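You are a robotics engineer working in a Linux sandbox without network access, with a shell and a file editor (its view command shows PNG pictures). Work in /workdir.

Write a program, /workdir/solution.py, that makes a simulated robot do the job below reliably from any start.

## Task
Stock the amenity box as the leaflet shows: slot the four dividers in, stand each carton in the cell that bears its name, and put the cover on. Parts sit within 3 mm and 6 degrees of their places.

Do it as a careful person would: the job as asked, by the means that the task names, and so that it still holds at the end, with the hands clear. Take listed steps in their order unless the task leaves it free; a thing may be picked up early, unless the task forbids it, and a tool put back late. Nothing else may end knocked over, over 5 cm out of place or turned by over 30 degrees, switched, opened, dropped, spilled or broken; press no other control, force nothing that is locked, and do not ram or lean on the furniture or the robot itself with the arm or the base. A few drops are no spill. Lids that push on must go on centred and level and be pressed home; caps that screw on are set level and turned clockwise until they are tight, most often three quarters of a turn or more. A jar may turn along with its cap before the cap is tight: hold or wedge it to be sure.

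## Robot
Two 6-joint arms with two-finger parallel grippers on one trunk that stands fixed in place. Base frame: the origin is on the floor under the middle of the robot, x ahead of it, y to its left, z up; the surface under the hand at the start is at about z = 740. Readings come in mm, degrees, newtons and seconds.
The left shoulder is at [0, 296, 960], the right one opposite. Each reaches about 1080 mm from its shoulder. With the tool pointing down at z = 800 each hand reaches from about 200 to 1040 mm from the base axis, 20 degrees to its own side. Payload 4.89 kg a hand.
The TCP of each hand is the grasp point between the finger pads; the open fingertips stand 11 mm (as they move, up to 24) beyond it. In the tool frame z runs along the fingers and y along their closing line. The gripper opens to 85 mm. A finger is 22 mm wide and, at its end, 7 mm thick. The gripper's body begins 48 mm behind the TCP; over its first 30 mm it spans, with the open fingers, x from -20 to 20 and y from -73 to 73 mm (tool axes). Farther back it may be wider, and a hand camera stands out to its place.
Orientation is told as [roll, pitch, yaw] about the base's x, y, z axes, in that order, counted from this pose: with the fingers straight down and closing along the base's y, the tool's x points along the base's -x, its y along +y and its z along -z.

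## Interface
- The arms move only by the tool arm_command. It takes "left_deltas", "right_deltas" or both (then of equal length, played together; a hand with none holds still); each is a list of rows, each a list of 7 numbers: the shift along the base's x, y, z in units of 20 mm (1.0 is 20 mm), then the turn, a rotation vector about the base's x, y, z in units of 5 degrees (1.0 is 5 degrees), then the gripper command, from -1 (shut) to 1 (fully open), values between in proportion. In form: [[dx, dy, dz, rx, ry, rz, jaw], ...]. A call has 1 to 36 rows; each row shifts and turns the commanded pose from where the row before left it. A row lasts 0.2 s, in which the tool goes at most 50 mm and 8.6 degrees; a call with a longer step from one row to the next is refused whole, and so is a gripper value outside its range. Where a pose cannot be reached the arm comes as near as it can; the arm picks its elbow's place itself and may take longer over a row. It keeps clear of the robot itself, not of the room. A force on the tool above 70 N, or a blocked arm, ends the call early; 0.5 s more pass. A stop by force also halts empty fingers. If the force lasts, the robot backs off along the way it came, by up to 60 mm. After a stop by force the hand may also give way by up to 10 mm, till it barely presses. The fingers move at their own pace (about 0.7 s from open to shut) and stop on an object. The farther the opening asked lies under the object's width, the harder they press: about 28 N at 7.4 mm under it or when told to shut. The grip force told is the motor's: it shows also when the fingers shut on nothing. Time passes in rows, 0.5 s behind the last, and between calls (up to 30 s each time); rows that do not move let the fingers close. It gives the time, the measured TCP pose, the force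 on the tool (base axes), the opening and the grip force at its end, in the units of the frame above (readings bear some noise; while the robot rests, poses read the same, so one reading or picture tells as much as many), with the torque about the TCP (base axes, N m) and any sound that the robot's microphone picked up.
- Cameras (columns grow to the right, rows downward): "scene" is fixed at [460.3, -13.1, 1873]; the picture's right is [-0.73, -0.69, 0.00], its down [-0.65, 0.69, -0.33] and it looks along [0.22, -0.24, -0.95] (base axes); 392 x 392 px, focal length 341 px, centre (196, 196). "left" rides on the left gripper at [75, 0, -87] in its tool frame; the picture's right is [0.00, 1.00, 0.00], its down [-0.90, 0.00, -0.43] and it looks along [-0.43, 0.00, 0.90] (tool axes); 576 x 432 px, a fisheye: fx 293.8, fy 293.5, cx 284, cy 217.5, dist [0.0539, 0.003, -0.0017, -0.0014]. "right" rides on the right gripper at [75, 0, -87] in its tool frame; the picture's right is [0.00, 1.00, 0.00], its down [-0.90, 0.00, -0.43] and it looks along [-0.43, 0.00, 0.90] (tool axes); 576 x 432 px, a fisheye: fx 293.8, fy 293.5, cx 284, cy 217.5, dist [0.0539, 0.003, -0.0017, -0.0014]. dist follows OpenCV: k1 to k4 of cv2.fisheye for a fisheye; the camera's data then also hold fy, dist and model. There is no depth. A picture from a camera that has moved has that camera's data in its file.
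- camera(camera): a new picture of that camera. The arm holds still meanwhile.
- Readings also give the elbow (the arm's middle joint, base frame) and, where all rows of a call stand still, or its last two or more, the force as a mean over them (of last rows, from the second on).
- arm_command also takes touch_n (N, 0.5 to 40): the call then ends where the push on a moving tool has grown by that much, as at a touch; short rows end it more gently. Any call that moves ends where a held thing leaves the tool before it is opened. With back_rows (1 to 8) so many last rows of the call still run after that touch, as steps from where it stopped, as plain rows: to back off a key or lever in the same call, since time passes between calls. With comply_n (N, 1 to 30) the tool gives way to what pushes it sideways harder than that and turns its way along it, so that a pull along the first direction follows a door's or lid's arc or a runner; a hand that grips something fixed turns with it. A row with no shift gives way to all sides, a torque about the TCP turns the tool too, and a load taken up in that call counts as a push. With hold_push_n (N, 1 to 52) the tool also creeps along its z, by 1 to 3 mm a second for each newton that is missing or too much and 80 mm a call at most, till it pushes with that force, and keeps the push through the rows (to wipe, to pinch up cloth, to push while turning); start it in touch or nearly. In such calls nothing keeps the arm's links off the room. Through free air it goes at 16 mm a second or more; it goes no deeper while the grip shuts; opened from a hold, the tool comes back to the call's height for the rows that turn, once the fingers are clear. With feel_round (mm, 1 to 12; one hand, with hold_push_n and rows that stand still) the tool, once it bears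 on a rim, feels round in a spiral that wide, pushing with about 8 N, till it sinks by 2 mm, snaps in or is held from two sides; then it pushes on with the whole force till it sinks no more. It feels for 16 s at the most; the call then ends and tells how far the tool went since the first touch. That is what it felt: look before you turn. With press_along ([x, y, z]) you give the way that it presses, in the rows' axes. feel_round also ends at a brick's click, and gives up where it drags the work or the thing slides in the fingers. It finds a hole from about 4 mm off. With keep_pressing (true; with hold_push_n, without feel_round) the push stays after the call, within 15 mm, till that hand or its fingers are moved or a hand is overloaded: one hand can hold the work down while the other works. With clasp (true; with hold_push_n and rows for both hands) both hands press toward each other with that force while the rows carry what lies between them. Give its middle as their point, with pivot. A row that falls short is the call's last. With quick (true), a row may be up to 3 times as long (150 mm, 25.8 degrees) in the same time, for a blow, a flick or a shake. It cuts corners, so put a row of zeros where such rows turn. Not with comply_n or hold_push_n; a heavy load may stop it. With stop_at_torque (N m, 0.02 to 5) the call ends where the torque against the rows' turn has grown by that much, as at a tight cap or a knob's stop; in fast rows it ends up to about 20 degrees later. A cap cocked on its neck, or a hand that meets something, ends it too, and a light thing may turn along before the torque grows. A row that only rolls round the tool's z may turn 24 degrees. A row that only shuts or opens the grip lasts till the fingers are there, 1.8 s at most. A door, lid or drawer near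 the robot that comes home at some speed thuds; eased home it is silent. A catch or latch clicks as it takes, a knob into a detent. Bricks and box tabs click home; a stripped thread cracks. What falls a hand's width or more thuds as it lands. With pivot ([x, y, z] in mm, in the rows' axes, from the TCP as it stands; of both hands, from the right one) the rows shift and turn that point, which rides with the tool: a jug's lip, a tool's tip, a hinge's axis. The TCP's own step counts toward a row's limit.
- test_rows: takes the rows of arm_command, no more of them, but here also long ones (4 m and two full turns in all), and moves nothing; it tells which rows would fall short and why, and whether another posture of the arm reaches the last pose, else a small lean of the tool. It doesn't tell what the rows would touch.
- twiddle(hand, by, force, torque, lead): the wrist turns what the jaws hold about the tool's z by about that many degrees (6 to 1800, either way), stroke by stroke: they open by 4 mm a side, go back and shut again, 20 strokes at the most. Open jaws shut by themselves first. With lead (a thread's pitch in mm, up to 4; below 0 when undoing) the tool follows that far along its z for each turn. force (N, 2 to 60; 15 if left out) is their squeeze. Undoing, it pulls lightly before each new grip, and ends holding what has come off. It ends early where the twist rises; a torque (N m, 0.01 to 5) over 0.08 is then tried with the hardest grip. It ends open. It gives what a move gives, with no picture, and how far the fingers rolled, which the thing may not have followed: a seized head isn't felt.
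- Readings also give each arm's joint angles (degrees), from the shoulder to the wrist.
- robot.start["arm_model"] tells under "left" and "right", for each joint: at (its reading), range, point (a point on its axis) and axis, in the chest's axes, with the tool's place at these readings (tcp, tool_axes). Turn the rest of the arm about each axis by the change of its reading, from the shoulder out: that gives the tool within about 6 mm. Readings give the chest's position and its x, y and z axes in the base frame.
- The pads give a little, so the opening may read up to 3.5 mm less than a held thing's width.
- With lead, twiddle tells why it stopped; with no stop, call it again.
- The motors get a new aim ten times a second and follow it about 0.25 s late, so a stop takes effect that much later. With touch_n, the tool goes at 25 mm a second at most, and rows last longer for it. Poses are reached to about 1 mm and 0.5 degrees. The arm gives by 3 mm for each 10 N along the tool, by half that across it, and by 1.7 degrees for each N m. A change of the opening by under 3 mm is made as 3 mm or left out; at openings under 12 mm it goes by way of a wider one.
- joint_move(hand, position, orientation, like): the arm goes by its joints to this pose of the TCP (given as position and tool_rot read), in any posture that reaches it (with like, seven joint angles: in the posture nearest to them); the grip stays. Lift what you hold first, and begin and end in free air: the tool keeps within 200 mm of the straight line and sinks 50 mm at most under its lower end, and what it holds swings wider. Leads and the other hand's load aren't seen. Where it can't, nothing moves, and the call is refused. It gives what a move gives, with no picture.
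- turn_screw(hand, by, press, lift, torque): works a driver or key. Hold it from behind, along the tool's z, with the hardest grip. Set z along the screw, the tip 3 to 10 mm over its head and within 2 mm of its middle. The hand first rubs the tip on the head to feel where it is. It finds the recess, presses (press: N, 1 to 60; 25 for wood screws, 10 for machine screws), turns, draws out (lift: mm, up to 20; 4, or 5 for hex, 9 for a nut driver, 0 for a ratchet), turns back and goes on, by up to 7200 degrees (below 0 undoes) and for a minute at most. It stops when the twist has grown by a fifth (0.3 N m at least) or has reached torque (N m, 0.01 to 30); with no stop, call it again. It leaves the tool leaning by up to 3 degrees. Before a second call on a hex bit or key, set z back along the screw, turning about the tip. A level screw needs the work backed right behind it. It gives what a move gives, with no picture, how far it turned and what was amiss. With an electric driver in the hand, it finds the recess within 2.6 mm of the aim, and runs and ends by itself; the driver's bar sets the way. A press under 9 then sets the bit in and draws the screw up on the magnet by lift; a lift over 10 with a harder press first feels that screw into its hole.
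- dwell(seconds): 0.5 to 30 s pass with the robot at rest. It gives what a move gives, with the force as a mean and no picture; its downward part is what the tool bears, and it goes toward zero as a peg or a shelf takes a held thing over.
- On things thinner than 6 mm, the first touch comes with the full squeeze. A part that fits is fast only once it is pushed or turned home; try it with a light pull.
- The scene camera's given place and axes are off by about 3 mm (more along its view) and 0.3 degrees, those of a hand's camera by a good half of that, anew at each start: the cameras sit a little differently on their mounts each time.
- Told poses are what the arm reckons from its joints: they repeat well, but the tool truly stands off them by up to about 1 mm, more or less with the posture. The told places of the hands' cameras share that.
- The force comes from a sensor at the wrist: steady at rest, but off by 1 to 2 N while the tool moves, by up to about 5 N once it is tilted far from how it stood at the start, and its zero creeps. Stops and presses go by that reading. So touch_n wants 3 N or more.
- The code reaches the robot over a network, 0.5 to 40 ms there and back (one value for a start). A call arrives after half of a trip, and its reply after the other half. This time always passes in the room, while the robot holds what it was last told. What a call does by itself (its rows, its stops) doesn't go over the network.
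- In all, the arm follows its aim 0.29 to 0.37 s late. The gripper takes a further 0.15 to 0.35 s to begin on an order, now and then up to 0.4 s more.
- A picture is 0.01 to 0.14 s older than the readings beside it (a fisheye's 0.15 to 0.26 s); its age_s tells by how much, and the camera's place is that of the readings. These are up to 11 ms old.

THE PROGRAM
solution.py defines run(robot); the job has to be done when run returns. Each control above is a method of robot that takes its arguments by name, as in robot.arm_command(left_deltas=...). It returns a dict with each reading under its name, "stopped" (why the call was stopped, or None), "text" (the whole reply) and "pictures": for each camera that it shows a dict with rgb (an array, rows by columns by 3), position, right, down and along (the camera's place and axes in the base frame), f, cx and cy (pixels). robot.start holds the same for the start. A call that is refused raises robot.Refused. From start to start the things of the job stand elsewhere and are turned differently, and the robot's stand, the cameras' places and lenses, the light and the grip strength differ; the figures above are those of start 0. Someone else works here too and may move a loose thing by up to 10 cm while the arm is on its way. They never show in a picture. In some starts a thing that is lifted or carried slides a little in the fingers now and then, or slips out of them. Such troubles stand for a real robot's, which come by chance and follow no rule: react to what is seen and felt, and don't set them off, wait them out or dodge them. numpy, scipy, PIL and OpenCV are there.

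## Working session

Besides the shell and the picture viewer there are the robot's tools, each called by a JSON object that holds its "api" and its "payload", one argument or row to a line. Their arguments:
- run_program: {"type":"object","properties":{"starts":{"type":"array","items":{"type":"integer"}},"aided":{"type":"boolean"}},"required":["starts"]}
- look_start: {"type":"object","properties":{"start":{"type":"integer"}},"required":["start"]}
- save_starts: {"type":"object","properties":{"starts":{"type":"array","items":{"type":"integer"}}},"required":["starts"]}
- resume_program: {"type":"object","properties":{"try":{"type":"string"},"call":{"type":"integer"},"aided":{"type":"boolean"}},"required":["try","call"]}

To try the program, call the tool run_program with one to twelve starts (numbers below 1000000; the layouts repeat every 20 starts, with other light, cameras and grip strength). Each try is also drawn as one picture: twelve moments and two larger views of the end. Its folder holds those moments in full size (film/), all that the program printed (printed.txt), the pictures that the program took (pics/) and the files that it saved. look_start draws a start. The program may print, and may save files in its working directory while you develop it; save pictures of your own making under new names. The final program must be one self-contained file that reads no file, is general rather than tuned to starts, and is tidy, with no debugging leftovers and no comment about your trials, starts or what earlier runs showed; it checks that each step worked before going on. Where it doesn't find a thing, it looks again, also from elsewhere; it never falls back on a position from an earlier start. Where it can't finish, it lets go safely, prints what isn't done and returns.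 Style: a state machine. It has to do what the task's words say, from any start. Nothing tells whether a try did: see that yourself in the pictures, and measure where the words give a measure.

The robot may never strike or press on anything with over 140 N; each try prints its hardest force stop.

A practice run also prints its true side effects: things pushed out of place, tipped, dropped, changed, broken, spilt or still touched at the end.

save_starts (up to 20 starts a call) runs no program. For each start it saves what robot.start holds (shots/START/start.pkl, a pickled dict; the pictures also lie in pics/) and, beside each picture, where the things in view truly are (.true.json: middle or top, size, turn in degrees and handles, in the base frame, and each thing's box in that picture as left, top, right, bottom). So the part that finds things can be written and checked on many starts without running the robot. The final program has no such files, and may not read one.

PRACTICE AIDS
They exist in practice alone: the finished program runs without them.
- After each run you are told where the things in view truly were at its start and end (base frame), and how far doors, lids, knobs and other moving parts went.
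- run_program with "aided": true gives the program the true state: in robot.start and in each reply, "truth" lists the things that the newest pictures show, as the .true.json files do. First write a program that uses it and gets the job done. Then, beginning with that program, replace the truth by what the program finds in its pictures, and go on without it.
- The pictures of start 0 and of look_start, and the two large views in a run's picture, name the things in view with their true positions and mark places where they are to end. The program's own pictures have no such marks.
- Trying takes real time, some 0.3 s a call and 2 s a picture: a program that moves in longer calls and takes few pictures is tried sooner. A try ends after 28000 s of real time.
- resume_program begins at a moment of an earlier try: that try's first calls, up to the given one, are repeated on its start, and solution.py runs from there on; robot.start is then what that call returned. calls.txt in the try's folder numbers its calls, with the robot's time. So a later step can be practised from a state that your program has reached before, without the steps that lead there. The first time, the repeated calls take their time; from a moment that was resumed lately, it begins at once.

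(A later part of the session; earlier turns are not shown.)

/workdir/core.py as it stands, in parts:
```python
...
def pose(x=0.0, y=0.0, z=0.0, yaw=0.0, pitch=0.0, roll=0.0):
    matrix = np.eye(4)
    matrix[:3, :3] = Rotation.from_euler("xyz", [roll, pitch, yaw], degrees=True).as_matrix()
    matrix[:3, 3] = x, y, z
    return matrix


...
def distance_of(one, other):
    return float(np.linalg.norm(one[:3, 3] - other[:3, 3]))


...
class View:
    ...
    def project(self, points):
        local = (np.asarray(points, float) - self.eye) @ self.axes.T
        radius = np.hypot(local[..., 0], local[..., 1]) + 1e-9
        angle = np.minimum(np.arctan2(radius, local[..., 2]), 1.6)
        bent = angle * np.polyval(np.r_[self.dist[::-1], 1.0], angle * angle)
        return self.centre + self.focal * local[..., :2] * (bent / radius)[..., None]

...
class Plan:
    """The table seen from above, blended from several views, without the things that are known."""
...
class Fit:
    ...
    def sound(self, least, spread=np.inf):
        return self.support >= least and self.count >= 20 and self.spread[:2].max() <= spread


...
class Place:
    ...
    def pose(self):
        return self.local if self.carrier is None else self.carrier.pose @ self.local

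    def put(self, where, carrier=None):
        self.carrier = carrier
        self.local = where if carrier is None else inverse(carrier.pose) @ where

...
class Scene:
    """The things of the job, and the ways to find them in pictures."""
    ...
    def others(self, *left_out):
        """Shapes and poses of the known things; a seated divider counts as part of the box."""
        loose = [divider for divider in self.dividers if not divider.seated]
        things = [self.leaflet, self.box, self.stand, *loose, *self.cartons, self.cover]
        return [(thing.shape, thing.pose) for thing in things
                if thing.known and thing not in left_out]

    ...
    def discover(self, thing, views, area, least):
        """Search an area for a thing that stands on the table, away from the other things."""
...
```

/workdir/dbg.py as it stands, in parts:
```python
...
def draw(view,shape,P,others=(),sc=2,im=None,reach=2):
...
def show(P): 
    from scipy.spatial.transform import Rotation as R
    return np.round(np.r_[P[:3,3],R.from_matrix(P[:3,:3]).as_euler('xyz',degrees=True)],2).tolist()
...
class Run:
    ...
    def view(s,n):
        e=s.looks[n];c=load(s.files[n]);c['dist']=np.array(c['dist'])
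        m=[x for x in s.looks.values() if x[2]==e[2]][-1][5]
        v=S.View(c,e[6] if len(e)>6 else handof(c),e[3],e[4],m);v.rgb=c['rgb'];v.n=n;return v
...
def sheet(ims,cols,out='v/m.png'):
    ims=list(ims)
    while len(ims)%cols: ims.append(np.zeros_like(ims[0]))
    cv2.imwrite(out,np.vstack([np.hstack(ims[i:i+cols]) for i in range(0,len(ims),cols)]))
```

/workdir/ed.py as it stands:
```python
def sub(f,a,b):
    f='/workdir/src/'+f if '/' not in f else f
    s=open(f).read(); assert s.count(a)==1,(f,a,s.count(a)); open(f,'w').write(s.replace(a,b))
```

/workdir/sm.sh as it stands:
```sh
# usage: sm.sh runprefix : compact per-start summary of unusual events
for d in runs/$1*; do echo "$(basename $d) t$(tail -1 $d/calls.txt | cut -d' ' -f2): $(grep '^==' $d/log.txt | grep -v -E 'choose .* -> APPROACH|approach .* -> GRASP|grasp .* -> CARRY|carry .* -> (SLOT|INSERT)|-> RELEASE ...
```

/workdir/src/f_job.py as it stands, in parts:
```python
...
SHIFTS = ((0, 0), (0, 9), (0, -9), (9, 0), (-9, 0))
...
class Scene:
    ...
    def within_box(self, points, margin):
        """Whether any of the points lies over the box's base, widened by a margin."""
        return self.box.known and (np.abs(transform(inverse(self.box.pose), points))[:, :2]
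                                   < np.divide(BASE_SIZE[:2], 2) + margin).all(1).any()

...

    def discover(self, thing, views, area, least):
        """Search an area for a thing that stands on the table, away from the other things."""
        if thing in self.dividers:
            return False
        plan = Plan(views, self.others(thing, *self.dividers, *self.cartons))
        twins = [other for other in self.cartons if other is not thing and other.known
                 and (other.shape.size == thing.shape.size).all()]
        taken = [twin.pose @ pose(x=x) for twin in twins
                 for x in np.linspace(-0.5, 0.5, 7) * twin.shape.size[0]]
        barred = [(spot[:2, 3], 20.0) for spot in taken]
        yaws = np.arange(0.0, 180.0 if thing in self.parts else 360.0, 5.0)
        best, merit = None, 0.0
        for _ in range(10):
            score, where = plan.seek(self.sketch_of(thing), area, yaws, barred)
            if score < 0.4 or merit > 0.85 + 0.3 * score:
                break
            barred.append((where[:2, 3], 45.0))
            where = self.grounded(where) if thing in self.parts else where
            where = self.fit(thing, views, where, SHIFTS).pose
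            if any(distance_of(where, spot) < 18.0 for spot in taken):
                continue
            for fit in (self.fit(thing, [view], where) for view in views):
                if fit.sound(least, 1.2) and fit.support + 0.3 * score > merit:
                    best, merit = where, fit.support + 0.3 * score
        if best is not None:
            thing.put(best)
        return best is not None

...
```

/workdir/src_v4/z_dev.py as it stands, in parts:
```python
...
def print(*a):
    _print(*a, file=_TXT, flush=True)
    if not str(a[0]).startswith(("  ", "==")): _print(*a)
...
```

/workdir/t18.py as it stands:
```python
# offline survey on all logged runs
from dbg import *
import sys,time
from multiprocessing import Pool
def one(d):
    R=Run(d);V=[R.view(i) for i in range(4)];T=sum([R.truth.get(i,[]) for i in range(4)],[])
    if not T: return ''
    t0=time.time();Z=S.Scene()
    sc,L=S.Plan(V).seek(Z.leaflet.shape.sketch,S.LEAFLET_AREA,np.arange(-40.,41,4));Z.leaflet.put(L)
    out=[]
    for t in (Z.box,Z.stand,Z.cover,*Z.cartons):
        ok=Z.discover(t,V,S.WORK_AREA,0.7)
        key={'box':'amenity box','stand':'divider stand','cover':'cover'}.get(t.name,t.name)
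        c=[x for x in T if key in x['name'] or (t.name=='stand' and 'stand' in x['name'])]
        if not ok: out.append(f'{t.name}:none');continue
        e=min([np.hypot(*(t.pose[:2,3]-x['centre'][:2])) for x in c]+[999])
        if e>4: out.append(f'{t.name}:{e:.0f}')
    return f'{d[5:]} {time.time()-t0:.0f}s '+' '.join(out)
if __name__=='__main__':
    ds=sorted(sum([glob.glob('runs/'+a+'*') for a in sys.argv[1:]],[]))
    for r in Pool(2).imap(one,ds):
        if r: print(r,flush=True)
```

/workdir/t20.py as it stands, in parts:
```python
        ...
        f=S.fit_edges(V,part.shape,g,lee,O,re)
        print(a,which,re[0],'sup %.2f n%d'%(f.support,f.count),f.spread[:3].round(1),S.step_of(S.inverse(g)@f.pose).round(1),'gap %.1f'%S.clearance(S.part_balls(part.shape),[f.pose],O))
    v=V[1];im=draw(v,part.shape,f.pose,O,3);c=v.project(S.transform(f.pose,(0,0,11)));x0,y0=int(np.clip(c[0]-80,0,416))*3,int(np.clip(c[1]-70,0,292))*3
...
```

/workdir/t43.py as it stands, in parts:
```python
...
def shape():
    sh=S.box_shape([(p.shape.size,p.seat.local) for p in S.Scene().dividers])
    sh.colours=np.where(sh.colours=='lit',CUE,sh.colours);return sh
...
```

```bash
cd /workdir && head -45 runs/032_start49/log.txt | cut -c1-200; cat > t45.py <<'E'
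from dbg import *
R=Run('032_start49');V=[R.view(i) for i in range(4)]
Z=S.Scene()
sc,L=S.Plan(V).seek(Z.leaflet.shape.sketch,S.LEAFLET_AREA,np.arange(-40.,41,4));Z.leaflet.put(L)
for t in (Z.box,Z.stand,Z.cover,Z.cartons[0]): Z.discover(t,V,S.WORK_AREA,0.7)
f0=S.Scene.fit
def fit(self,thing,views,guess,shifts=((0,0),)):
    r=f0(self,thing,views,guess,shifts); print([v.n for v in views],show(r.pose),'sup %.2f n%d'%(r.support,r.count),np.round(r.spread[:2],2)); return r
S.Scene.fit=fit
s0=S.Plan.seek
def seek(self,*a,**k):
    r=s0(self,*a,**k); print('seek',round(r[0],2),show(r[1])); return r
S.Plan.seek=seek
t=Z.cartons[1]
Z.discover(t,V,S.WORK_AREA,0.7)
print(show(t.pose))
sheet([draw(v,t.shape,t.pose,Z.others(t),1.5) for v in V],2)
E
python t45.py
```

```text
  r n7  -> 420.1 -499.8 1019.7 0.1 -0.1 0.1 F[0.5, 0.0, 0.3] T[-0.02, 0.08, 0.0] w85.3 g0.2 t2.2 
  l n11  -> 449.8 250.3 1080.2 -0.1 0.1 0.1 F[0.1, 0.2, -0.7] T[-0.03, 0.01, -0.01] w85.3 g0.0 t5.1 
  look 0
  l n11  -> 680.2 199.4 1100.2 -0.0 -14.9 -0.1 F[-0.8, 0.2, -0.9] T[-0.05, -0.15, -0.03] w85.3 g0.1 t8.1 
  look 1
  fit#4 v[0] 22 black sup 0.89 n41 at 447.5 250.4 1080.3 -0.1 0.1 0.1 d [-2.3, 0.1, 0.1, 0.0, -0.0, -0.0] sx 0.17
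  fit#5 v[1] 22 black sup 0.96 n44 at 678.0 199.5 1099.7 -0.0 -14.9 -0.1 d [-2.2, 0.1, 0.0, 0.0, -0.0, -0.0] sx 0.20
  l n14  -> 419.6 499.4 1020.3 -0.1 -0.1 0.1 F[-0.2, -0.4, 0.0] T[0.07, -0.02, 0.01] w85.3 g0.1 t11.7 
  r n9  -> 449.6 -350.0 1080.0 0.1 0.0 0.0 F[-0.3, -0.4, -0.3] T[0.04, -0.06, -0.01] w85.3 g0.0 t14.2 
  look 2
  r n12  -> 700.3 -350.1 1089.9 0.0 -14.9 0.1 F[-0.8, 0.6, 0.0] T[-0.12, -0.11, -0.07] w85.3 g0.2 t17.4 
  look 3
  fit#10 v[2] 22 black sup 1.00 n46 at 447.9 -348.7 1081.6 0.1 -0.0 -0.0 d [-1.7, 1.3, 1.6, -0.0, -0.0, 0.0] sx 0.17
  fit#11 v[3] 22 black sup 0.96 n44 at 698.2 -348.8 1091.1 0.0 -14.9 0.1 d [-1.7, 1.3, 1.7, -0.0, -0.0, 0.0] sx 0.22
  discover box v[0, 1, 2, 3] True 629.3 9.5 740.0 -88.3 0.0 0.0
  discover stand v[0, 1, 2, 3] True 576.8 300.9 740.0 -3.5 0.0 0.0
  discover cover v[0, 1, 2, 3] True 392.2 -15.3 740.0 3.4 0.0 0.0
  discover shoe sponge carton v[0, 1, 2, 3] True 420.4 -422.7 740.0 31.8 0.0 0.0
  discover cotton buds carton v[0, 1, 2, 3] True 621.0 138.5 747.5 91.0 0.0 0.0
  discover shower cap carton v[0, 1, 2, 3] True 466.2 -330.5 740.0 107.4 0.0 0.0
  discover comb carton v[0, 1, 2, 3] True 597.7 -279.9 740.0 95.2 0.0 0.0
  discover dental kit carton v[0, 1, 2, 3] True 683.1 -347.3 740.0 110.8 0.0 0.0
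  discover dental kit carton v[0, 1, 2, 3] True 541.3 -281.5 740.0 91.3 0.0 0.0
  discover hand cream carton v[0, 1, 2, 3] True 422.3 -483.9 740.0 167.9 0.0 0.0
  discover ear plugs carton v[0, 1, 2, 3] True 504.5 -149.8 740.0 77.6 0.0 0.0
  discover sewing kit carton v[0, 1, 2, 3] True 537.3 -455.9 740.0 158.9 0.0 0.0
== on_survey  -> CHOOSE
    leaflet 748.0 -120.0 740.0 1.0 0.0 0.0
    box 629.3 9.5 740.0 -88.3 0.0 0.0
    stand 576.8 300.9 740.0 -3.5 0.0 0.0
    shoe sponge carton 420.4 -422.7 740.0 31.8 0.0 0.0
    cotton buds carton 621.0 138.5 747.5 91.0 0.0 0.0
    shower cap carton 466.2 -330.5 740.0 107.4 0.0 0.0
    comb carton 597.7 -279.9 740.0 95.2 0.0 0.0
    dental kit carton 683.1 -347.3 740.0 110.8 0.0 0.0
    dental kit carton 541.3 -281.5 740.0 91.3 0.0 0.0
    hand cream carton 422.3 -483.9 740.0 167.9 0.0 0.0
    ear plugs carton 504.5 -149.8 740.0 77.6 0.0 0.0
    sewing kit carton 537.3 -455.9 740.0 158.9 0.0 0.0
    cover 392.2 -15.3 740.0 3.4 0.0 0.0
== on_choose first long divider -> APPROACH
  plan (0.0, 'left', -70.0, 0.0, 0.0, 10.0, 7.0, 0.0, 0.0)
  r n11  -> 419.3 -499.3 1019.4 -0.1 -0.3 -0.1 F[0.2, 0.1, -0.1] T[-0.03, 0.04, -0.02] w85.3 g0.0 t37.2 
  l n13  -> 507.8 325.4 825.8 -3.6 0.0 -0.2 F[0.0, 0.2, 0.6] T[-0.02, 0.01, 0.01] w18.9 g0.0 t40.5 
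  truth [([633.0, 8.0, 755.0], -88.0, 0), ([583.0, 364.0, 756.0], -3.0, 0), ([581.0, 322.0, 756.0], -3.0, 0)]
seek 1.3 [381.0, -314.0, 740.0, 0.0, 0.0, 144.0]
[0, 1, 2, 3] [382.94, -313.01, 740.0, 0.0, 0.0, 149.38] sup 0.76 n44 [0.44 0.39]
[0] [382.94, -313.01, 740.0, 0.0, 0.0, 149.38] sup 0.00 n0 [inf inf]
[1] [382.94, -313.01, 740.0, 0.0, 0.0, 149.38] sup 0.00 n0 [inf inf]
[2] [383.06, -312.78, 740.0, 0.0, 0.0, 150.67] sup 0.72 n42 [0.38 0.39]
[3] [382.94, -313.01, 740.0, 0.0, 0.0, 149.38] sup 0.00 n0 [inf inf]
seek 0.89 [619.0, 124.0, 740.0, 0.0, 0.0, 89.0]
[0, 1, 2, 3] [621.02, 138.59, 747.5, 0.0, 0.0, 90.97] sup 0.23 n31 [0.56 0.35]
[0] [618.99, 143.41, 747.5, 0.0, 0.0, 90.6] sup 0.09 n5 [0.68 1.35]
[1] [621.01, 138.83, 747.5, 0.0, 0.0, 91.26] sup 0.86 n25 [0.53 0.35]
[2] [620.41, 138.97, 747.5, 0.0, 0.0, 90.68] sup 0.04 n2 [2.81 2.28]
[3] [623.23, 138.42, 747.5, 0.0, 0.0, 91.98] sup 1.00 n9 [2.99 1.44]
seek 0.43 [402.0, -468.0, 740.0, 0.0, 0.0, 89.0]
[621.02, 138.59, 747.5, 0.0, 0.0, 90.97]
```

```bash
cd /workdir && cat >> t45.py <<'E'
P=S.pose(383.06,-312.78,740,150.67)
def crop(v,P,sh,O,r=45,sc=6):
    im=draw(v,sh,P,O,sc); c=v.project(P[:3,3]+[0,0,17])*sc
    im=cv2.copyMakeBorder(im,r*sc,r*sc,r*sc,r*sc,0); x,y=c.astype(int); return im[y:y+2*r*sc,x:x+2*r*sc]
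sheet([crop(V[2],P,t.shape,Z.others(t)),crop(V[1],t.pose,t.shape,Z.others(t))],2)
E
python t45.py >/dev/null
```

```text
(no output)
```

View /workdir/v/m.png

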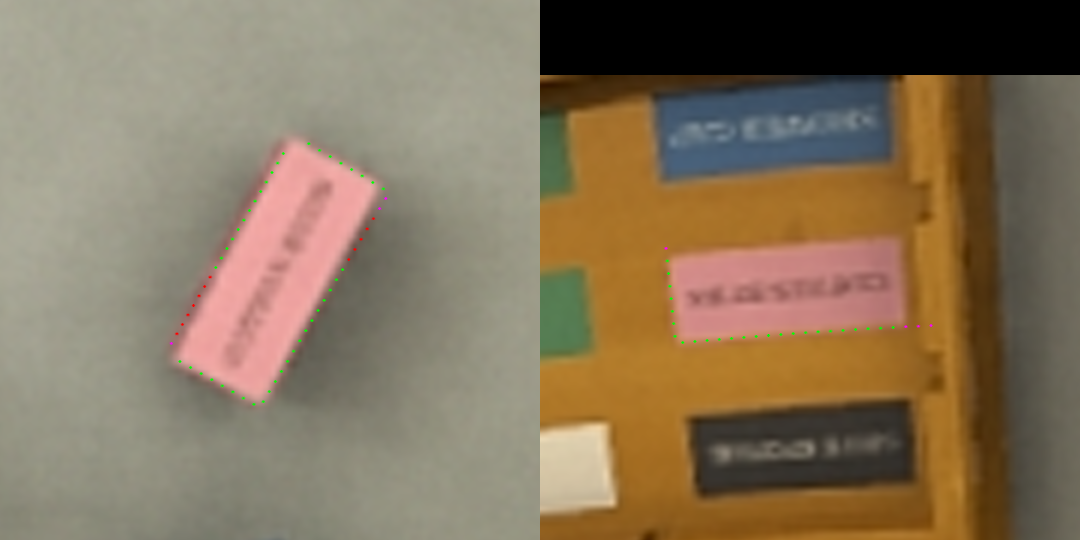

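```bash
cd /workdir && cp -r src src_v5 && python - <<'E'
from ed import sub
sub('f_job.py','''            where = self.fit(thing, views, where, SHIFTS).pose
            if any(distance_of(where, spot) < 18.0 for spot in taken):
                continue
''','''            joint = self.fit(thing, views, where, SHIFTS)
            where = joint.pose
            if self.is_label(thing, joint) or any(distance_of(where, at) < 18.0 for at in taken):
                continue
''')
sub('f_job.py','''    def discover(self, thing, views, area, least):
''','''    def is_label(self, thing, fit):
        """A match within the box is a label, unless the carton was lifted and all views agree."""
        return (thing in self.cartons and self.within_box([fit.pose[:3, 3]], 0.0)
                and not (thing.home.known and fit.sound(0.6)))

    def discover(self, thing, views, area, least):
''')
E
sh build.sh dev; time python t18.py 024 026 029 030 031 032
```

```text
024_start22 15s 
024_start24 23s comb carton:none
024_start30 14s 
024_start32 14s 
024_start33 16s 
024_start38 16s 
026_start41 14s 
026_start42 16s 
026_start43 14s 
026_start44 15s 
026_start45 15s cotton buds carton:4
026_start46 17s 
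026_start47 15s stand:6
026_start48 22s comb carton:none
026_start49 15s 
026_start50 14s 
026_start51 14s 
026_start52 14s 
029_start52 14s 
030_start43 13s 
030_start47 14s stand:6
030_start49 14s 
030_start50 14s 
031_start43 14s 
031_start49 17s 
032_start43 14s 
032_start49 17s 
real	3m34.480s
user	6m38.780s
sys	0m8.226s
```

{"api": "run_program", "payload": {
  "starts": [49],
  "aided": true
}}

```text
start 49: the program ran to its end; ended at 561 s after 284 calls; force stops 0; side effects: none; picture: runs/033_start49/film.png
truly, at the start (base frame, mm): amenity box middle [633.0, 8.0, 755.0], turned -88.0 degrees; long divider middle [583.0, 364.0, 756.0], turned -3.0 degrees; short divider middle [578.0, 280.0, 756.0], turned -3.0 degrees; long divider middle [581.0, 322.0, 756.0], turned -3.0 degrees; short divider middle [576.0, 238.0, 756.0], turned -3.0 degrees; shower cap carton middle [467.0, -331.0, 757.0], turned -72.0 degrees; cotton buds carton middle [383.0, -314.0, 757.0], turned 153.0 degrees; shoe sponge carton middle [421.0, -423.0, 757.0], turned 31.0 degrees; dental kit carton middle [543.0, -282.0, 757.0], turned -89.0 degrees; dental kit carton middle [685.0, -349.0, 757.0], turned -69.0 degrees; comb carton middle [599.0, -281.0, 757.0], turned -85.0 degrees; sewing kit carton middle [538.0, -456.0, 757.0], turned 160.0 degrees; ear plugs carton middle [507.0, -151.0, 757.0], turned -102.0 degrees; hand cream carton middle [423.0, -484.0, 757.0], turned 168.0 degrees; bamboo cover middle [395.0, -16.0, 771.0], turned -87.0 degrees; divider stand middle [579.0, 301.0, 746.0], turned -93.0 degrees
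truly, at the end (base frame, mm): amenity box middle [630.0, 11.0, 755.0], turned -88.0 degrees; long divider middle [612.0, 11.0, 758.0], turned -88.0 degrees; short divider middle [633.0, -75.0, 758.0], turned 2.0 degrees; long divider middle [649.0, 11.0, 758.0], turned -88.0 degrees; short divider middle [628.0, 97.0, 758.0], turned 1.0 degrees; shower cap carton middle [589.0, 132.0, 764.0], turned -88.0 degrees; dental kit carton middle [593.0, 10.0, 764.0], turned -88.0 degrees; dental kit carton middle [631.0, 11.0, 764.0], turned -88.0 degrees; comb carton middle [669.0, 11.0, 764.0], turned -88.0 degrees; ear plugs carton middle [634.0, -110.0, 764.0], turned -88.0 degrees; bamboo cover middle [630.0, 11.0, 778.0], turned -88.0 degrees; divider stand middle [580.0, 301.0, 746.0], turned -93.0 degrees
The box is stocked and covered.
```

```bash
cd /workdir && sh sm.sh 033 && python acc.py 033 && ls runs | tail -2 && diff <(cat src/[a-m]_*.py src/z_dev.py) solution.py && echo same
```

```text
033_start49 t561.3:  choose cover>FINISH; 
033_start49 -1.7,0.2,0 0.7,1.2,1 -0.0,2.2,0 -0.3,-0.0,0 0.0,1.0,0 1.4,2.0,0 0.0,-1.2,0 0.4,-0.2,0 -0.3,0.8,0
032_start49
033_start49
same
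```

{"api": "run_program", "payload": {
  "starts": [53,54,55,56,57,58,59,60,61,62,63,64],
  "aided": true
}}

```text
start 53: the program ran to its end; ended at 565 s after 295 calls; force stops 0; side effects: none; picture: runs/034_start53/film.png
truly, at the start (base frame, mm): amenity box middle [706.0, -47.0, 755.0], turned -92.0 degrees; long divider middle [732.0, 300.0, 756.0], turned -2.0 degrees; short divider middle [729.0, 216.0, 756.0], turned -2.0 degrees; long divider middle [731.0, 258.0, 756.0], turned -2.0 degrees; short divider middle [728.0, 174.0, 756.0], turned -2.0 degrees; shower cap carton middle [545.0, -489.0, 757.0], turned -109.0 degrees; cotton buds carton middle [427.0, -289.0, 757.0], turned -52.0 degrees; shoe sponge carton middle [841.0, -201.0, 757.0], turned 66.0 degrees; dental kit carton middle [612.0, -344.0, 757.0], turned -87.0 degrees; dental kit carton middle [892.0, -328.0, 757.0], turned -28.0 degrees; comb carton middle [751.0, -389.0, 757.0], turned -67.0 degrees; sewing kit carton middle [496.0, -240.0, 757.0], turned 173.0 degrees; ear plugs carton middle [612.0, -515.0, 757.0], turned -2.0 degrees; hand cream carton middle [477.0, -368.0, 757.0], turned -146.0 degrees; bamboo cover middle [503.0, -22.0, 771.0], turned -93.0 degrees; divider stand middle [730.0, 237.0, 746.0], turned -92.0 degrees
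truly, at the end (base frame, mm): amenity box middle [704.0, -49.0, 755.0], turned -92.0 degrees; long divider middle [686.0, -48.0, 758.0], turned 87.0 degrees; short divider middle [701.0, -135.0, 758.0], turned -2.0 degrees; long divider middle [723.0, -50.0, 758.0], turned 87.0 degrees; short divider middle [708.0, 37.0, 758.0], turned -3.0 degrees; dental kit carton middle [705.0, -50.0, 764.0], turned -92.0 degrees; dental kit carton middle [666.0, -47.0, 764.0], turned -92.0 degrees; comb carton middle [742.0, -51.0, 764.0], turned -92.0 degrees; sewing kit carton middle [661.0, -168.0, 764.0], turned -92.0 degrees; bamboo cover middle [704.0, -49.0, 778.0], turned -93.0 degrees
The box is stocked and covered.

start 54: the program ran to its end; ended at 670 s after 358 calls; force stops 0; side effects: none; picture: runs/034_start54/film.png
truly, at the start (base frame, mm): amenity box middle [709.0, 85.0, 755.0], turned 105.0 degrees; long divider middle [658.0, 493.0, 756.0], turned -11.0 degrees; short divider middle [641.0, 410.0, 756.0], turned -11.0 degrees; long divider middle [650.0, 452.0, 756.0], turned -11.0 degrees; short divider middle [633.0, 369.0, 756.0], turned -11.0 degrees; shower cap carton middle [772.0, -338.0, 757.0], turned 171.0 degrees; cotton buds carton middle [752.0, -203.0, 757.0], turned 82.0 degrees; shoe sponge carton middle [484.0, -341.0, 757.0], turned 9.0 degrees; dental kit carton middle [603.0, -209.0, 757.0], turned -68.0 degrees; dental kit carton middle [885.0, -188.0, 757.0], turned -126.0 degrees; comb carton middle [696.0, -210.0, 757.0], turned -92.0 degrees; sewing kit carton middle [678.0, -421.0, 757.0], turned -99.0 degrees; ear plugs carton middle [462.0, -149.0, 757.0], turned -43.0 degrees; hand cream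 carton middle [537.0, -433.0, 757.0], turned 98.0 degrees; bamboo cover middle [491.0, 149.0, 771.0], turned -88.0 degrees; divider stand middle [646.0, 431.0, 746.0], turned -101.0 degrees
truly, at the end (base frame, mm): amenity box middle [707.0, 87.0, 755.0], turned 105.0 degrees; bamboo cover middle [707.0, 87.0, 778.0], turned -75.0 degrees; divider stand middle [646.0, 431.0, 746.0], turned -101.0 degrees
The box is stocked and covered.

start 55: the program ran to its end; ended at 547 s after 277 calls; force stops 0; side effects: none; picture: runs/034_start55/film.png
truly, at the start (base frame, mm): amenity box middle [645.0, 15.0, 755.0], turned -89.0 degrees; long divider middle [682.0, 355.0, 756.0], turned 10.0 degrees; short divider middle [697.0, 272.0, 756.0], turned 10.0 degrees; long divider middle [689.0, 314.0, 756.0], turned 10.0 degrees; short divider middle [704.0, 231.0, 756.0], turned 10.0 degrees; shower cap carton middle [527.0, -459.0, 757.0], turned 176.0 degrees; cotton buds carton middle [545.0, -311.0, 757.0], turned 153.0 degrees; shoe sponge carton middle [485.0, -198.0, 757.0], turned -149.0 degrees; dental kit carton middle [879.0, -293.0, 757.0], turned 136.0 degrees; dental kit carton middle [749.0, -320.0, 757.0], turned -109.0 degrees; comb carton middle [637.0, -300.0, 757.0], turned -98.0 degrees; sewing kit carton middle [410.0, -281.0, 757.0], turned -57.0 degrees; ear plugs carton middle [779.0, -93.0, 757.0], turned -69.0 degrees; hand cream carton middle [395.0, -432.0, 757.0], turned 123.0 degrees; bamboo cover middle [466.0, 33.0, 771.0], turned -94.0 degrees; divider stand middle [693.0, 293.0, 746.0], turned -80.0 degrees
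truly, at the end (base frame, mm): amenity box middle [644.0, 13.0, 755.0], turned -88.0 degrees; long divider middle [626.0, 12.0, 758.0], turned 91.0 degrees; short divider middle [647.0, -74.0, 758.0], turned 1.0 degrees; long divider middle [663.0, 14.0, 758.0], turned 91.0 degrees; short divider middle [642.0, 99.0, 758.0], turned 1.0 degrees; cotton buds carton middle [641.0, 134.0, 764.0], turned 92.0 degrees; shoe sponge carton middle [679.0, 134.0, 764.0], turned -88.0 degrees; dental kit carton middle [644.0, 14.0, 764.0], turned -89.0 degrees; comb carton middle [683.0, 14.0, 764.0], turned -88.0 degrees; ear plugs carton middle [646.0, -107.0, 764.0], turned -89.0 degrees; bamboo cover middle [643.0, 12.0, 778.0], turned -88.0 degrees; divider stand middle [693.0, 292.0, 746.0], turned -80.0 degrees
The box is stocked and covered.

start 56: the program ran to its end; ended at 608 s after 306 calls; force stops 0; side effects: none; picture: runs/034_start56/film.png
truly, at the start (base frame, mm): amenity box middle [763.0, 80.0, 755.0], turned -77.0 degrees; long divider middle [715.0, 497.0, 756.0], turned 9.0 degrees; short divider middle [728.0, 414.0, 756.0], turned 9.0 degrees; long divider middle [722.0, 455.0, 756.0], turned 9.0 degrees; short divider middle [734.0, 372.0, 756.0], turned 9.0 degrees; shower cap carton middle [685.0, -146.0, 757.0], turned -112.0 degrees; cotton buds carton middle [668.0, -332.0, 757.0], turned 50.0 degrees; shoe sponge carton middle [548.0, -124.0, 757.0], turned -61.0 degrees; dental kit carton middle [598.0, -280.0, 757.0], turned 90.0 degrees; dental kit carton middle [909.0, -220.0, 757.0], turned 126.0 degrees; comb carton middle [755.0, -227.0, 757.0], turned -88.0 degrees; sewing kit carton middle [588.0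, -420.0, 757.0], turned -98.0 degrees; ear plugs carton middle [516.0, -376.0, 757.0], turned -6.0 degrees; hand cream carton middle [529.0, -221.0, 757.0], turned 165.0 degrees; bamboo cover middle [560.0, 102.0, 771.0], turned -86.0 degrees; divider stand middle [725.0, 435.0, 746.0], turned -81.0 degrees
truly, at the end (base frame, mm): amenity box middle [760.0, 82.0, 755.0], turned -77.0 degrees; bamboo cover middle [760.0, 81.0, 778.0], turned -77.0 degrees; divider stand middle [725.0, 434.0, 746.0], turned -81.0 degrees
The box is stocked and covered.

start 57: the program ran to its end; ended at 567 s after 281 calls; force stops 0; side effects: none; picture: runs/034_start57/film.png
truly, at the start (base frame, mm): amenity box middle [729.0, -40.0, 755.0], turned -93.0 degrees; long divider middle [626.0, 332.0, 756.0], turned 19.0 degrees; short divider middle [654.0, 253.0, 756.0], turned 19.0 degrees; long divider middle [640.0, 293.0, 756.0], turned 19.0 degrees; short divider middle [668.0, 213.0, 756.0], turned 19.0 degrees; shower cap carton middle [490.0, -248.0, 757.0], turned -31.0 degrees; cotton buds carton middle [487.0, -426.0, 757.0], turned -58.0 degrees; shoe sponge carton middle [687.0, -558.0, 757.0], turned -8.0 degrees; dental kit carton middle [654.0, -320.0, 757.0], turned 94.0 degrees; dental kit carton middle [776.0, -385.0, 757.0], turned 109.0 degrees; comb carton middle [711.0, -349.0, 757.0], turned -90.0 degrees; sewing kit carton middle [584.0, -388.0, 757.0], turned 10.0 degrees; ear plugs carton middle [637.0, -453.0, 757.0], turned 65.0 degrees; hand cream carton middle [568.0, -486.0, 757.0], turned -2.0 degrees; bamboo cover middle [550.0, -21.0, 771.0], turned -85.0 degrees; divider stand middle [647.0, 273.0,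 746.0], turned -71.0 degrees
truly, at the end (base frame, mm): amenity box middle [727.0, -41.0, 755.0], turned -93.0 degrees; long divider middle [710.0, -40.0, 758.0], turned 87.0 degrees; short divider middle [723.0, -128.0, 758.0], turned -3.0 degrees; long divider middle [746.0, -42.0, 758.0], turned 87.0 degrees; short divider middle [733.0, 45.0, 758.0], turned -3.0 degrees; shower cap carton middle [696.0, 82.0, 764.0], turned -93.0 degrees; dental kit carton middle [727.0, -42.0, 764.0], turned 87.0 degrees; dental kit carton middle [690.0, -40.0, 764.0], turned 87.0 degrees; comb carton middle [766.0, -44.0, 764.0], turned -93.0 degrees; sewing kit carton middle [684.0, -160.0, 764.0], turned 87.0 degrees; ear plugs carton middle [721.0, -163.0, 764.0], turned 87.0 degrees; bamboo cover middle [727.0, -42.0, 778.0], turned -93.0 degrees; divider stand middle [647.0, 273.0, 746.0], turned -70.0 degrees
The box is stocked and covered.

start 58: the program ran to its end; ended at 602 s after 300 calls; force stops 0; side effects: none; picture: runs/034_start58/film.png
truly, at the start (base frame, mm): amenity box middle [769.0, -112.0, 755.0], turned -89.0 degrees; long divider middle [760.0, 277.0, 756.0], turned -18.0 degrees; short divider middle [734.0, 197.0, 756.0], turned -18.0 degrees; long divider middle [747.0, 237.0, 756.0], turned -18.0 degrees; short divider middle [721.0, 158.0, 756.0], turned -18.0 degrees; shower cap carton middle [607.0, -383.0, 757.0], turned -107.0 degrees; cotton buds carton middle [543.0, -446.0, 757.0], turned -122.0 degrees; shoe sponge carton middle [780.0, -592.0, 757.0], turned -56.0 degrees; dental kit carton middle [710.0, -412.0, 757.0], turned -120.0 degrees; dental kit carton middle [907.0, -472.0, 757.0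], turned 41.0 degrees; comb carton middle [793.0, -427.0, 757.0], turned -87.0 degrees; sewing kit carton middle [587.0, -536.0, 757.0], turned -164.0 degrees; ear plugs carton middle [901.0, -113.0, 757.0], turned 28.0 degrees; hand cream carton middle [635.0, -622.0, 757.0], turned 132.0 degrees; bamboo cover middle [597.0, -91.0, 771.0], turned -92.0 degrees; divider stand middle [740.0, 217.0, 746.0], turned -108.0 degrees
truly, at the end (base frame, mm): amenity box middle [769.0, -109.0, 755.0], turned -88.0 degrees; long divider middle [751.0, -110.0, 758.0], turned -88.0 degrees; short divider middle [772.0, -196.0, 758.0], turned 2.0 degrees; long divider middle [788.0, -109.0, 758.0], turned -88.0 degrees; short divider middle [766.0, -23.0, 758.0], turned 2.0 degrees; dental kit carton middle [770.0, -109.0, 764.0], turned -88.0 degrees; dental kit carton middle [732.0, -110.0, 764.0], turned 91.0 degrees; comb carton middle [807.0, -108.0, 764.0], turned -88.0 degrees; ear plugs carton middle [773.0, -230.0, 764.0], turned 91.0 degrees; bamboo cover middle [769.0, -109.0, 778.0], turned -88.0 degrees
The box is stocked and covered.

start 59: the program ran to its end; ended at 554 s after 287 calls; force stops 0; side effects: none; picture: runs/034_start59/film.png
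truly, at the start (base frame, mm): amenity box middle [763.0, -58.0, 755.0], turned -96.0 degrees; long divider middle [764.0, 357.0, 756.0], turned 25.0 degrees; short divider middle [800.0, 280.0, 756.0], turned 25.0 degrees; long divider middle [782.0, 319.0, 756.0], turned 25.0 degrees; short divider middle [817.0, 242.0, 756.0], turned 25.0 degrees; shower cap carton middle [753.0, -508.0, 757.0], turned 13.0 degrees; cotton buds carton middle [510.0, -355.0, 757.0], turned -20.0 degrees; shoe sponge carton middle [698.0, -596.0, 757.0], turned 13.0 degrees; dental kit carton middle [593.0, -349.0, 757.0], turned -99.0 degrees; dental kit carton middle [848.0, -400.0, 757.0], turned -90.0 degrees; comb carton middle [747.0, -388.0, 757.0], turned -85.0 degrees; sewing kit carton middle [657.0, -446.0, 757.0], turned -77.0 degrees; ear plugs carton middle [493.0, -492.0, 757.0], turned 112.0 degrees; hand cream carton middle [843.0, -278.0, 757.0], turned 26.0 degrees; bamboo cover middle [565.0, -52.0, 771.0], turned -94.0 degrees; divider stand middle [791.0, 300.0, 746.0], turned -65.0 degrees
truly, at the end (base frame, mm): amenity box middle [760.0, -61.0, 755.0], turned -96.0 degrees; long divider middle [742.0, -59.0, 758.0], turned 84.0 degrees; short divider middle [753.0, -147.0, 758.0], turned -5.0 degrees; long divider middle [779.0, -63.0, 758.0], turned 84.0 degrees; short divider middle [769.0, 25.0, 758.0], turned -6.0 degrees; shower cap carton middle [734.0, 62.0, 764.0], turned 84.0 degrees; dental kit carton middle [761.0, -61.0, 764.0], turned -96.0 degrees; dental kit carton middle [723.0, -57.0, 764.0], turned -95.0 degrees; comb carton middle [799.0, -65.0, 764.0], turned -95.0 degrees; sewing kit carton middle [711.0, -177.0, 764.0], turned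 -96.0 degrees; hand cream carton middle [786.0, -185.0, 764.0], turned 84.0 degrees; bamboo cover middle [760.0, -62.0, 778.0], turned -96.0 degrees
The box is stocked and covered.

start 60: the program ran to its end; ended at 547 s after 277 calls; force stops 0; side effects: none; picture: runs/034_start60/film.png
truly, at the start (base frame, mm): amenity box middle [786.0, -70.0, 755.0], turned -89.0 degrees; long divider middle [727.0, 268.0, 756.0], turned -15.0 degrees; short divider middle [706.0, 187.0, 756.0], turned -15.0 degrees; long divider middle [716.0, 227.0, 756.0], turned -15.0 degrees; short divider middle [695.0, 146.0, 756.0], turned -15.0 degrees; shower cap carton middle [928.0, -334.0, 757.0], turned 20.0 degrees; cotton buds carton middle [552.0, -454.0, 757.0], turned 68.0 degrees; shoe sponge carton middle [782.0, -510.0, 757.0], turned -4.0 degrees; dental kit carton middle [742.0, -368.0, 757.0], turned -83.0 degrees; dental kit carton middle [965.0, -454.0, 757.0], turned -178.0 degrees; comb carton middle [829.0, -368.0, 757.0], turned -99.0 degrees; sewing kit carton middle [591.0, -376.0, 757.0], turned -24.0 degrees; ear plugs carton middle [709.0, -538.0, 757.0], turned -93.0 degrees; hand cream carton middle [675.0, -391.0, 757.0], turned 45.0 degrees; bamboo cover middle [603.0, -120.0, 771.0], turned 85.0 degrees; divider stand middle [711.0, 207.0, 746.0], turned -105.0 degrees
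truly, at the end (base frame, mm): amenity box middle [784.0, -69.0, 755.0], turned -89.0 degrees; long divider middle [766.0, -69.0, 758.0], turned -89.0 degrees; short divider middle [786.0, -156.0, 758.0], turned 2.0 degrees; long divider middle [803.0, -69.0, 758.0], turned -89.0 degrees; short divider middle [783.0, 18.0, 758.0], turned 1.0 degrees; shower cap carton middle [744.0, 51.0, 764.0], turned 91.0 degrees; shoe sponge carton middle [819.0, 54.0, 764.0], turned -89.0 degrees; dental kit carton middle [783.0, -70.0, 764.0], turned -89.0 degrees; dental kit carton middle [747.0, -69.0, 764.0], turned 91.0 degrees; comb carton middle [822.0, -68.0, 764.0], turned -89.0 degrees; hand cream carton middle [825.0, -189.0, 764.0], turned 91.0 degrees; bamboo cover middle [784.0, -69.0, 778.0], turned 91.0 degrees
The box is stocked and covered.

start 61: the program ran to its end; ended at 560 s after 287 calls; force stops 0; side effects: none; picture: runs/034_start61/film.png
truly, at the start (base frame, mm): amenity box middle [712.0, 101.0, 755.0], turned 78.0 degrees; long divider middle [641.0, 449.0, 756.0], turned 9.0 degrees; short divider middle [655.0, 366.0, 756.0], turned 9.0 degrees; long divider middle [648.0, 407.0, 756.0], turned 9.0 degrees; short divider middle [662.0, 324.0, 756.0], turned 9.0 degrees; shower cap carton middle [566.0, -214.0, 757.0], turned -6.0 degrees; cotton buds carton middle [573.0, -316.0, 757.0], turned 42.0 degrees; shoe sponge carton middle [695.0, -369.0, 757.0], turned 174.0 degrees; dental kit carton middle [492.0, -202.0, 757.0], turned -93.0 degrees; dental kit carton middle [819.0, -254.0, 757.0], turned 32.0 degrees; comb carton middle [689.0, -224.0, 757.0], turned -97.0 degrees; sewing kit carton middle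 [587.0, -415.0, 757.0], turned 145.0 degrees; ear plugs carton middle [554.0, -121.0, 757.0], turned -31.0 degrees; hand cream carton middle [501.0, -335.0, 757.0], turned 115.0 degrees; bamboo cover middle [511.0, 101.0, 771.0], turned -90.0 degrees; divider stand middle [652.0, 387.0, 746.0], turned -81.0 degrees
truly, at the end (base frame, mm): amenity box middle [709.0, 100.0, 755.0], turned 77.0 degrees; bamboo cover middle [710.0, 101.0, 778.0], turned -103.0 degrees; divider stand middle [652.0, 387.0, 746.0], turned -81.0 degrees
The box is stocked and covered.

start 62: the program ran to its end; ended at 656 s after 335 calls; force stops 0; side effects: none; picture: runs/034_start62/film.png
truly, at the start (base frame, mm): amenity box middle [780.0, -91.0, 755.0], turned -91.0 degrees; long divider middle [714.0, 292.0, 756.0], turned 14.0 degrees; short divider middle [734.0, 210.0, 756.0], turned 14.0 degrees; long divider middle [724.0, 251.0, 756.0], turned 14.0 degrees; short divider middle [744.0, 169.0, 756.0], turned 14.0 degrees; shower cap carton middle [997.0, -355.0, 757.0], turned -77.0 degrees; cotton buds carton middle [534.0, -423.0, 757.0], turned -30.0 degrees; shoe sponge carton middle [643.0, -520.0, 757.0], turned -75.0 degrees; dental kit carton middle [722.0, -368.0, 757.0], turned -81.0 degrees; dental kit carton middle [890.0, -431.0, 757.0], turned -99.0 degrees; comb carton middle [816.0, -385.0, 757.0], turned -90.0 degrees; sewing kit carton middle [605.0, -445.0, 757.0], turned 95.0 degrees; ear plugs carton middle [556.0, -316.0, 757.0], turned 176.0 degrees; hand cream carton middle [726.0, -539.0, 757.0], turned -173.0 degrees; bamboo cover middle [614.0, -99.0, 771.0], turned -91.0 degrees; divider stand middle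 [729.0, 230.0, 746.0], turned -76.0 degrees
truly, at the end (base frame, mm): amenity box middle [776.0, -88.0, 755.0], turned -91.0 degrees; long divider middle [758.0, -88.0, 758.0], turned -91.0 degrees; short divider middle [776.0, -175.0, 758.0], turned 0.0 degrees; long divider middle [795.0, -89.0, 758.0], turned -91.0 degrees; short divider middle [777.0, -2.0, 758.0], turned -1.0 degrees; dental kit carton middle [777.0, -88.0, 764.0], turned -91.0 degrees; dental kit carton middle [738.0, -89.0, 764.0], turned -91.0 degrees; comb carton middle [814.0, -89.0, 764.0], turned -91.0 degrees; hand cream carton middle [813.0, -210.0, 764.0], turned -91.0 degrees; bamboo cover middle [775.0, -89.0, 778.0], turned -91.0 degrees
The box is stocked and covered.

start 63: the program ran to its end; ended at 569 s after 281 calls; force stops 0; side effects: none; picture: runs/034_start63/film.png
truly, at the start (base frame, mm): amenity box middle [590.0, -50.0, 755.0], turned -90.0 degrees; long divider middle [500.0, 302.0, 756.0], turned -2.0 degrees; short divider middle [497.0, 218.0, 756.0], turned -2.0 degrees; long divider middle [498.0, 260.0, 756.0], turned -2.0 degrees; short divider middle [496.0, 177.0, 756.0], turned -2.0 degrees; shower cap carton middle [627.0, -250.0, 757.0], turned -9.0 degrees; cotton buds carton middle [360.0, -480.0, 757.0], turned 4.0 degrees; shoe sponge carton middle [394.0, -389.0, 757.0], turned -76.0 degrees; dental kit carton middle [404.0, -278.0, 757.0], turned -6.0 degrees; dental kit carton middle [722.0, -143.0, 757.0], turned 86.0 degrees; comb carton middle [553.0, -367.0, 757.0], turned 33.0 degrees; sewing kit carton middle [438.0, -519.0, 757.0], turned -103.0 degrees; ear plugs carton middle [743.0, -288.0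, 757.0], turned 2.0 degrees; hand cream carton middle [732.0, -474.0, 757.0], turned 49.0 degrees; bamboo cover middle [422.0, -31.0, 771.0], turned -95.0 degrees; divider stand middle [498.0, 239.0, 746.0], turned -92.0 degrees
truly, at the end (base frame, mm): amenity box middle [587.0, -47.0, 755.0], turned -90.0 degrees; long divider middle [569.0, -48.0, 758.0], turned -90.0 degrees; short divider middle [588.0, -134.0, 758.0], turned 0.0 degrees; long divider middle [606.0, -48.0, 758.0], turned -90.0 degrees; short divider middle [588.0, 39.0, 758.0], turned 0.0 degrees; shower cap carton middle [550.0, 73.0, 764.0], turned -90.0 degrees; dental kit carton middle [587.0, -48.0, 764.0], turned -90.0 degrees; dental kit carton middle [550.0, -47.0, 764.0], turned 90.0 degrees; comb carton middle [626.0, -47.0, 764.0], turned 90.0 degrees; ear plugs carton middle [587.0, -168.0, 764.0], turned 90.0 degrees; hand cream carton middle [624.0, -168.0, 764.0], turned 90.0 degrees; bamboo cover middle [587.0, -48.0, 778.0], turned -90.0 degrees; divider stand middle [498.0, 239.0, 746.0], turned -92.0 degrees
The box is stocked and covered.

start 64: the program ran to its end; ended at 565 s after 275 calls; force stops 0; side effects: none; picture: runs/034_start64/film.png
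truly, at the start (base frame, mm): amenity box middle [794.0, -4.0, 755.0], turned -91.0 degrees; long divider middle [675.0, 353.0, 756.0], turned 23.0 degrees; short divider middle [707.0, 275.0, 756.0], turned 23.0 degrees; long divider middle [691.0, 314.0, 756.0], turned 23.0 degrees; short divider middle [723.0, 237.0, 756.0], turned 23.0 degrees; shower cap carton middle [608.0, -255.0, 757.0], turned 82.0 degrees; cotton buds carton middle [966.0, -247.0, 757.0], turned -87.0 degrees; shoe sponge carton middle [674.0, -254.0, 757.0], turned -90.0 degrees; dental kit carton middle [949.0, -394.0, 757.0], turned -59.0 degrees; dental kit carton middle [851.0, -409.0, 757.0], turned 100.0 degrees; comb carton middle [910.0, -83.0, 757.0], turned 92.0 degrees; sewing kit carton middle [642.0, -360.0, 757.0], turned 144.0 degrees; ear plugs carton middle [753.0, -410.0, 757.0], turned 113.0 degrees; hand cream carton middle [668.0, -547.0, 757.0], turned -141.0 degrees; bamboo cover middle [602.0, 1.0, 771.0], turned -94.0 degrees; divider stand middle [699.0, 295.0, 746.0], turned -67.0 degrees
truly, at the end (base frame, mm): amenity box middle [792.0, -6.0, 755.0], turned -91.0 degrees; long divider middle [774.0, -6.0, 758.0], turned 89.0 degrees; short divider middle [791.0, -92.0, 758.0], turned -1.0 degrees; long divider middle [811.0, -6.0, 758.0], turned 89.0 degrees; short divider middle [795.0, 81.0, 758.0], turned -1.0 degrees; shower cap carton middle [757.0, 115.0, 764.0], turned 89.0 degrees; cotton buds carton middle [795.0, 115.0, 764.0], turned -91.0 degrees; shoe sponge carton middle [833.0, 113.0, 764.0], turned -91.0 degrees; dental kit carton middle [792.0, -6.0, 764.0], turned -91.0 degrees; dental kit carton middle [755.0, -5.0, 764.0], turned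 89.0 degrees; comb carton middle [830.0, -7.0, 764.0], turned 89.0 degrees; bamboo cover middle [792.0, -6.0, 778.0], turned -91.0 degrees; divider stand middle [699.0, 295.0, 746.0], turned -67.0 degrees
The box is stocked and covered.
```

```bash
cd /workdir; sh sm.sh 034 && python acc.py 034; cat acc.py
```

```text
034_start53 t564.8:  approach 2long>SEARCH; search 2long>CHOOSE; choose cover>FINISH; 
034_start54 t670.3:  carry cotton buds>DROPPED; dropped cotton buds>SEARCH; search cotton buds>CHOOSE; approach comb>SEARCH; search comb>CHOOSE; insert cover>CARRY; grasp cover>SET_DOWN; set_down cover>CHOOSE; choose cover>FINISH; 
034_start55 t547.3:  choose cover>FINISH; 
034_start56 t607.8:  approach cotton buds>SEARCH; search cotton buds>CHOOSE; choose cover>FINISH; 
034_start57 t567.1:  approach cover>SEARCH; search cover>CHOOSE; choose cover>FINISH; 
034_start58 t602.0:  approach shower cap>SEARCH; search shower cap>CHOOSE; choose cover>FINISH; 
034_start59 t553.9:  choose cover>FINISH; 
034_start60 t546.6:  choose cover>FINISH; 
034_start61 t559.9:  slot 1short>REGRIP; choose cover>FINISH; 
034_start62 t656.2:  approach shower cap>SEARCH; search shower cap>CHOOSE; choose cover>FINISH; 
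034_start63 t568.7:  choose cover>FINISH; 
034_start64 t565.4:  choose cover>FINISH; 
034_start53 -0.1,0.8,0 0.6,0.8,0 1.3,1.9,0 -0.7,-1.0,0 1.0,1.0,0 0.7,1.0,0 -0.3,-1.8,0 -0.6,-0.8,0 0.1,-0.8,0
034_start54 -0.3,-1.0,0 0.6,0.1,0 0.3,0.4,0 -1.1,-2.0,0 1.0,-0.3,-1 -0.3,0.4,0 -0.5,-1.4,0 -1.9,-0.8,0 -1.0,0.3,0
034_start55 0.3,0.2,-1 -0.3,1.2,0 1.0,2.2,0 -0.3,-1.0,-1 -1.0,0.0,-1 0.4,2.0,0 -1.0,-2.2,-1 -0.7,-2.2,-1 -0.4,-1.2,-1
034_start56 2.0,-1.3,0 2.6,-0.4,0 -0.0,0.1,0 0.4,-1.1,0 1.0,-0.2,0 0.5,0.9,0 -1.2,-0.9,0 -1.6,0.2,0 -1.1,1.1,0
034_start57 -0.5,-0.4,0 -0.5,0.7,0 0.5,1.8,0 0.9,-0.0,0 1.0,0.1,0 1.0,2.1,0 0.4,0.3,0 1.4,0.4,0 0.5,1.4,0
034_start58 1.3,-0.9,0 0.6,0.2,0 -0.0,1.2,0 -0.3,-0.0,-1 0.0,1.0,0 0.3,1.0,0 1.1,-0.3,-1 0.4,-0.2,-1 -0.3,0.8,-1
034_start59 1.1,-1.7,0 1.1,-0.5,0 0.1,0.6,0 -0.1,-0.2,1 -0.1,1.0,0 -0.1,2.2,1 -0.2,0.4,0 -0.2,1.6,0 -0.1,1.8,0
034_start60 0.0,-0.9,0 -0.3,0.1,0 -1.7,0.1,0 -0.6,0.0,0 1.0,-1.0,0 -0.3,1.0,0 -1.3,-0.1,0 0.3,0.9,0 -0.0,1.9,0
034_start61 0.4,-2.1,1 -0.1,-1.2,1 0.3,-0.1,1 0.8,-1.8,1 0.0,0.0,1 0.4,1.1,1 -0.1,-0.8,0 -0.6,0.0,1 -0.2,1.1,1
034_start62 -0.7,-1.1,0 -0.3,-1.1,0 0.0,-0.1,0 1.7,-1.0,0 -0.0,1.0,0 0.3,1.0,0 -0.0,0.1,0 0.3,1.1,0 0.6,2.1,0
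034_start63 0.7,0.0,0 0.7,0.0,0 -0.3,2.0,0 -0.0,0.0,0 1.0,0.0,0 0.0,2.0,0 0.3,-1.0,0 0.3,0.0,0 0.3,0.0,0
034_start64 0.3,-0.1,0 -0.3,0.9,0 1.0,1.9,0 -0.4,-0.0,0 0.0,-0.0,0 0.3,1.0,0 -1.0,-0.9,0 -0.7,0.1,0 -0.3,1.1,0
from dbg import *
import sys
# final placement errors (box frame) from the logged truth
for d in sorted(sum([glob.glob('runs/'+a+'*') for a in sys.argv[1:]],[])):
    R=Run(d); last={}
    for n in sorted(R.truth):
        T=R.truth[n]; b=[t for t in T if t['name']=='amenity box']
        if not b: continue
        B=S.pose(*b[0]['centre'][:2],740,b[0]['yaw'])
        for t in T:
            p=S.transform(S.inverse(B),t['centre'])
            if abs(p[0])<160 and abs(p[1])<60 and t['name'].endswith('carton') and p[2]<27:
                c=(int(round(p[0]/120.7)),int(round(p[1]/37)))
                last[c]=(p[0]-c[0]*120.7,p[1]-c[1]*37,S.wrap(t['yaw']-b[0]['yaw'],180))
    if last: print(d[5:],' '.join('%.1f,%.1f,%.0f'%v for c,v in sorted(last.items())))
```

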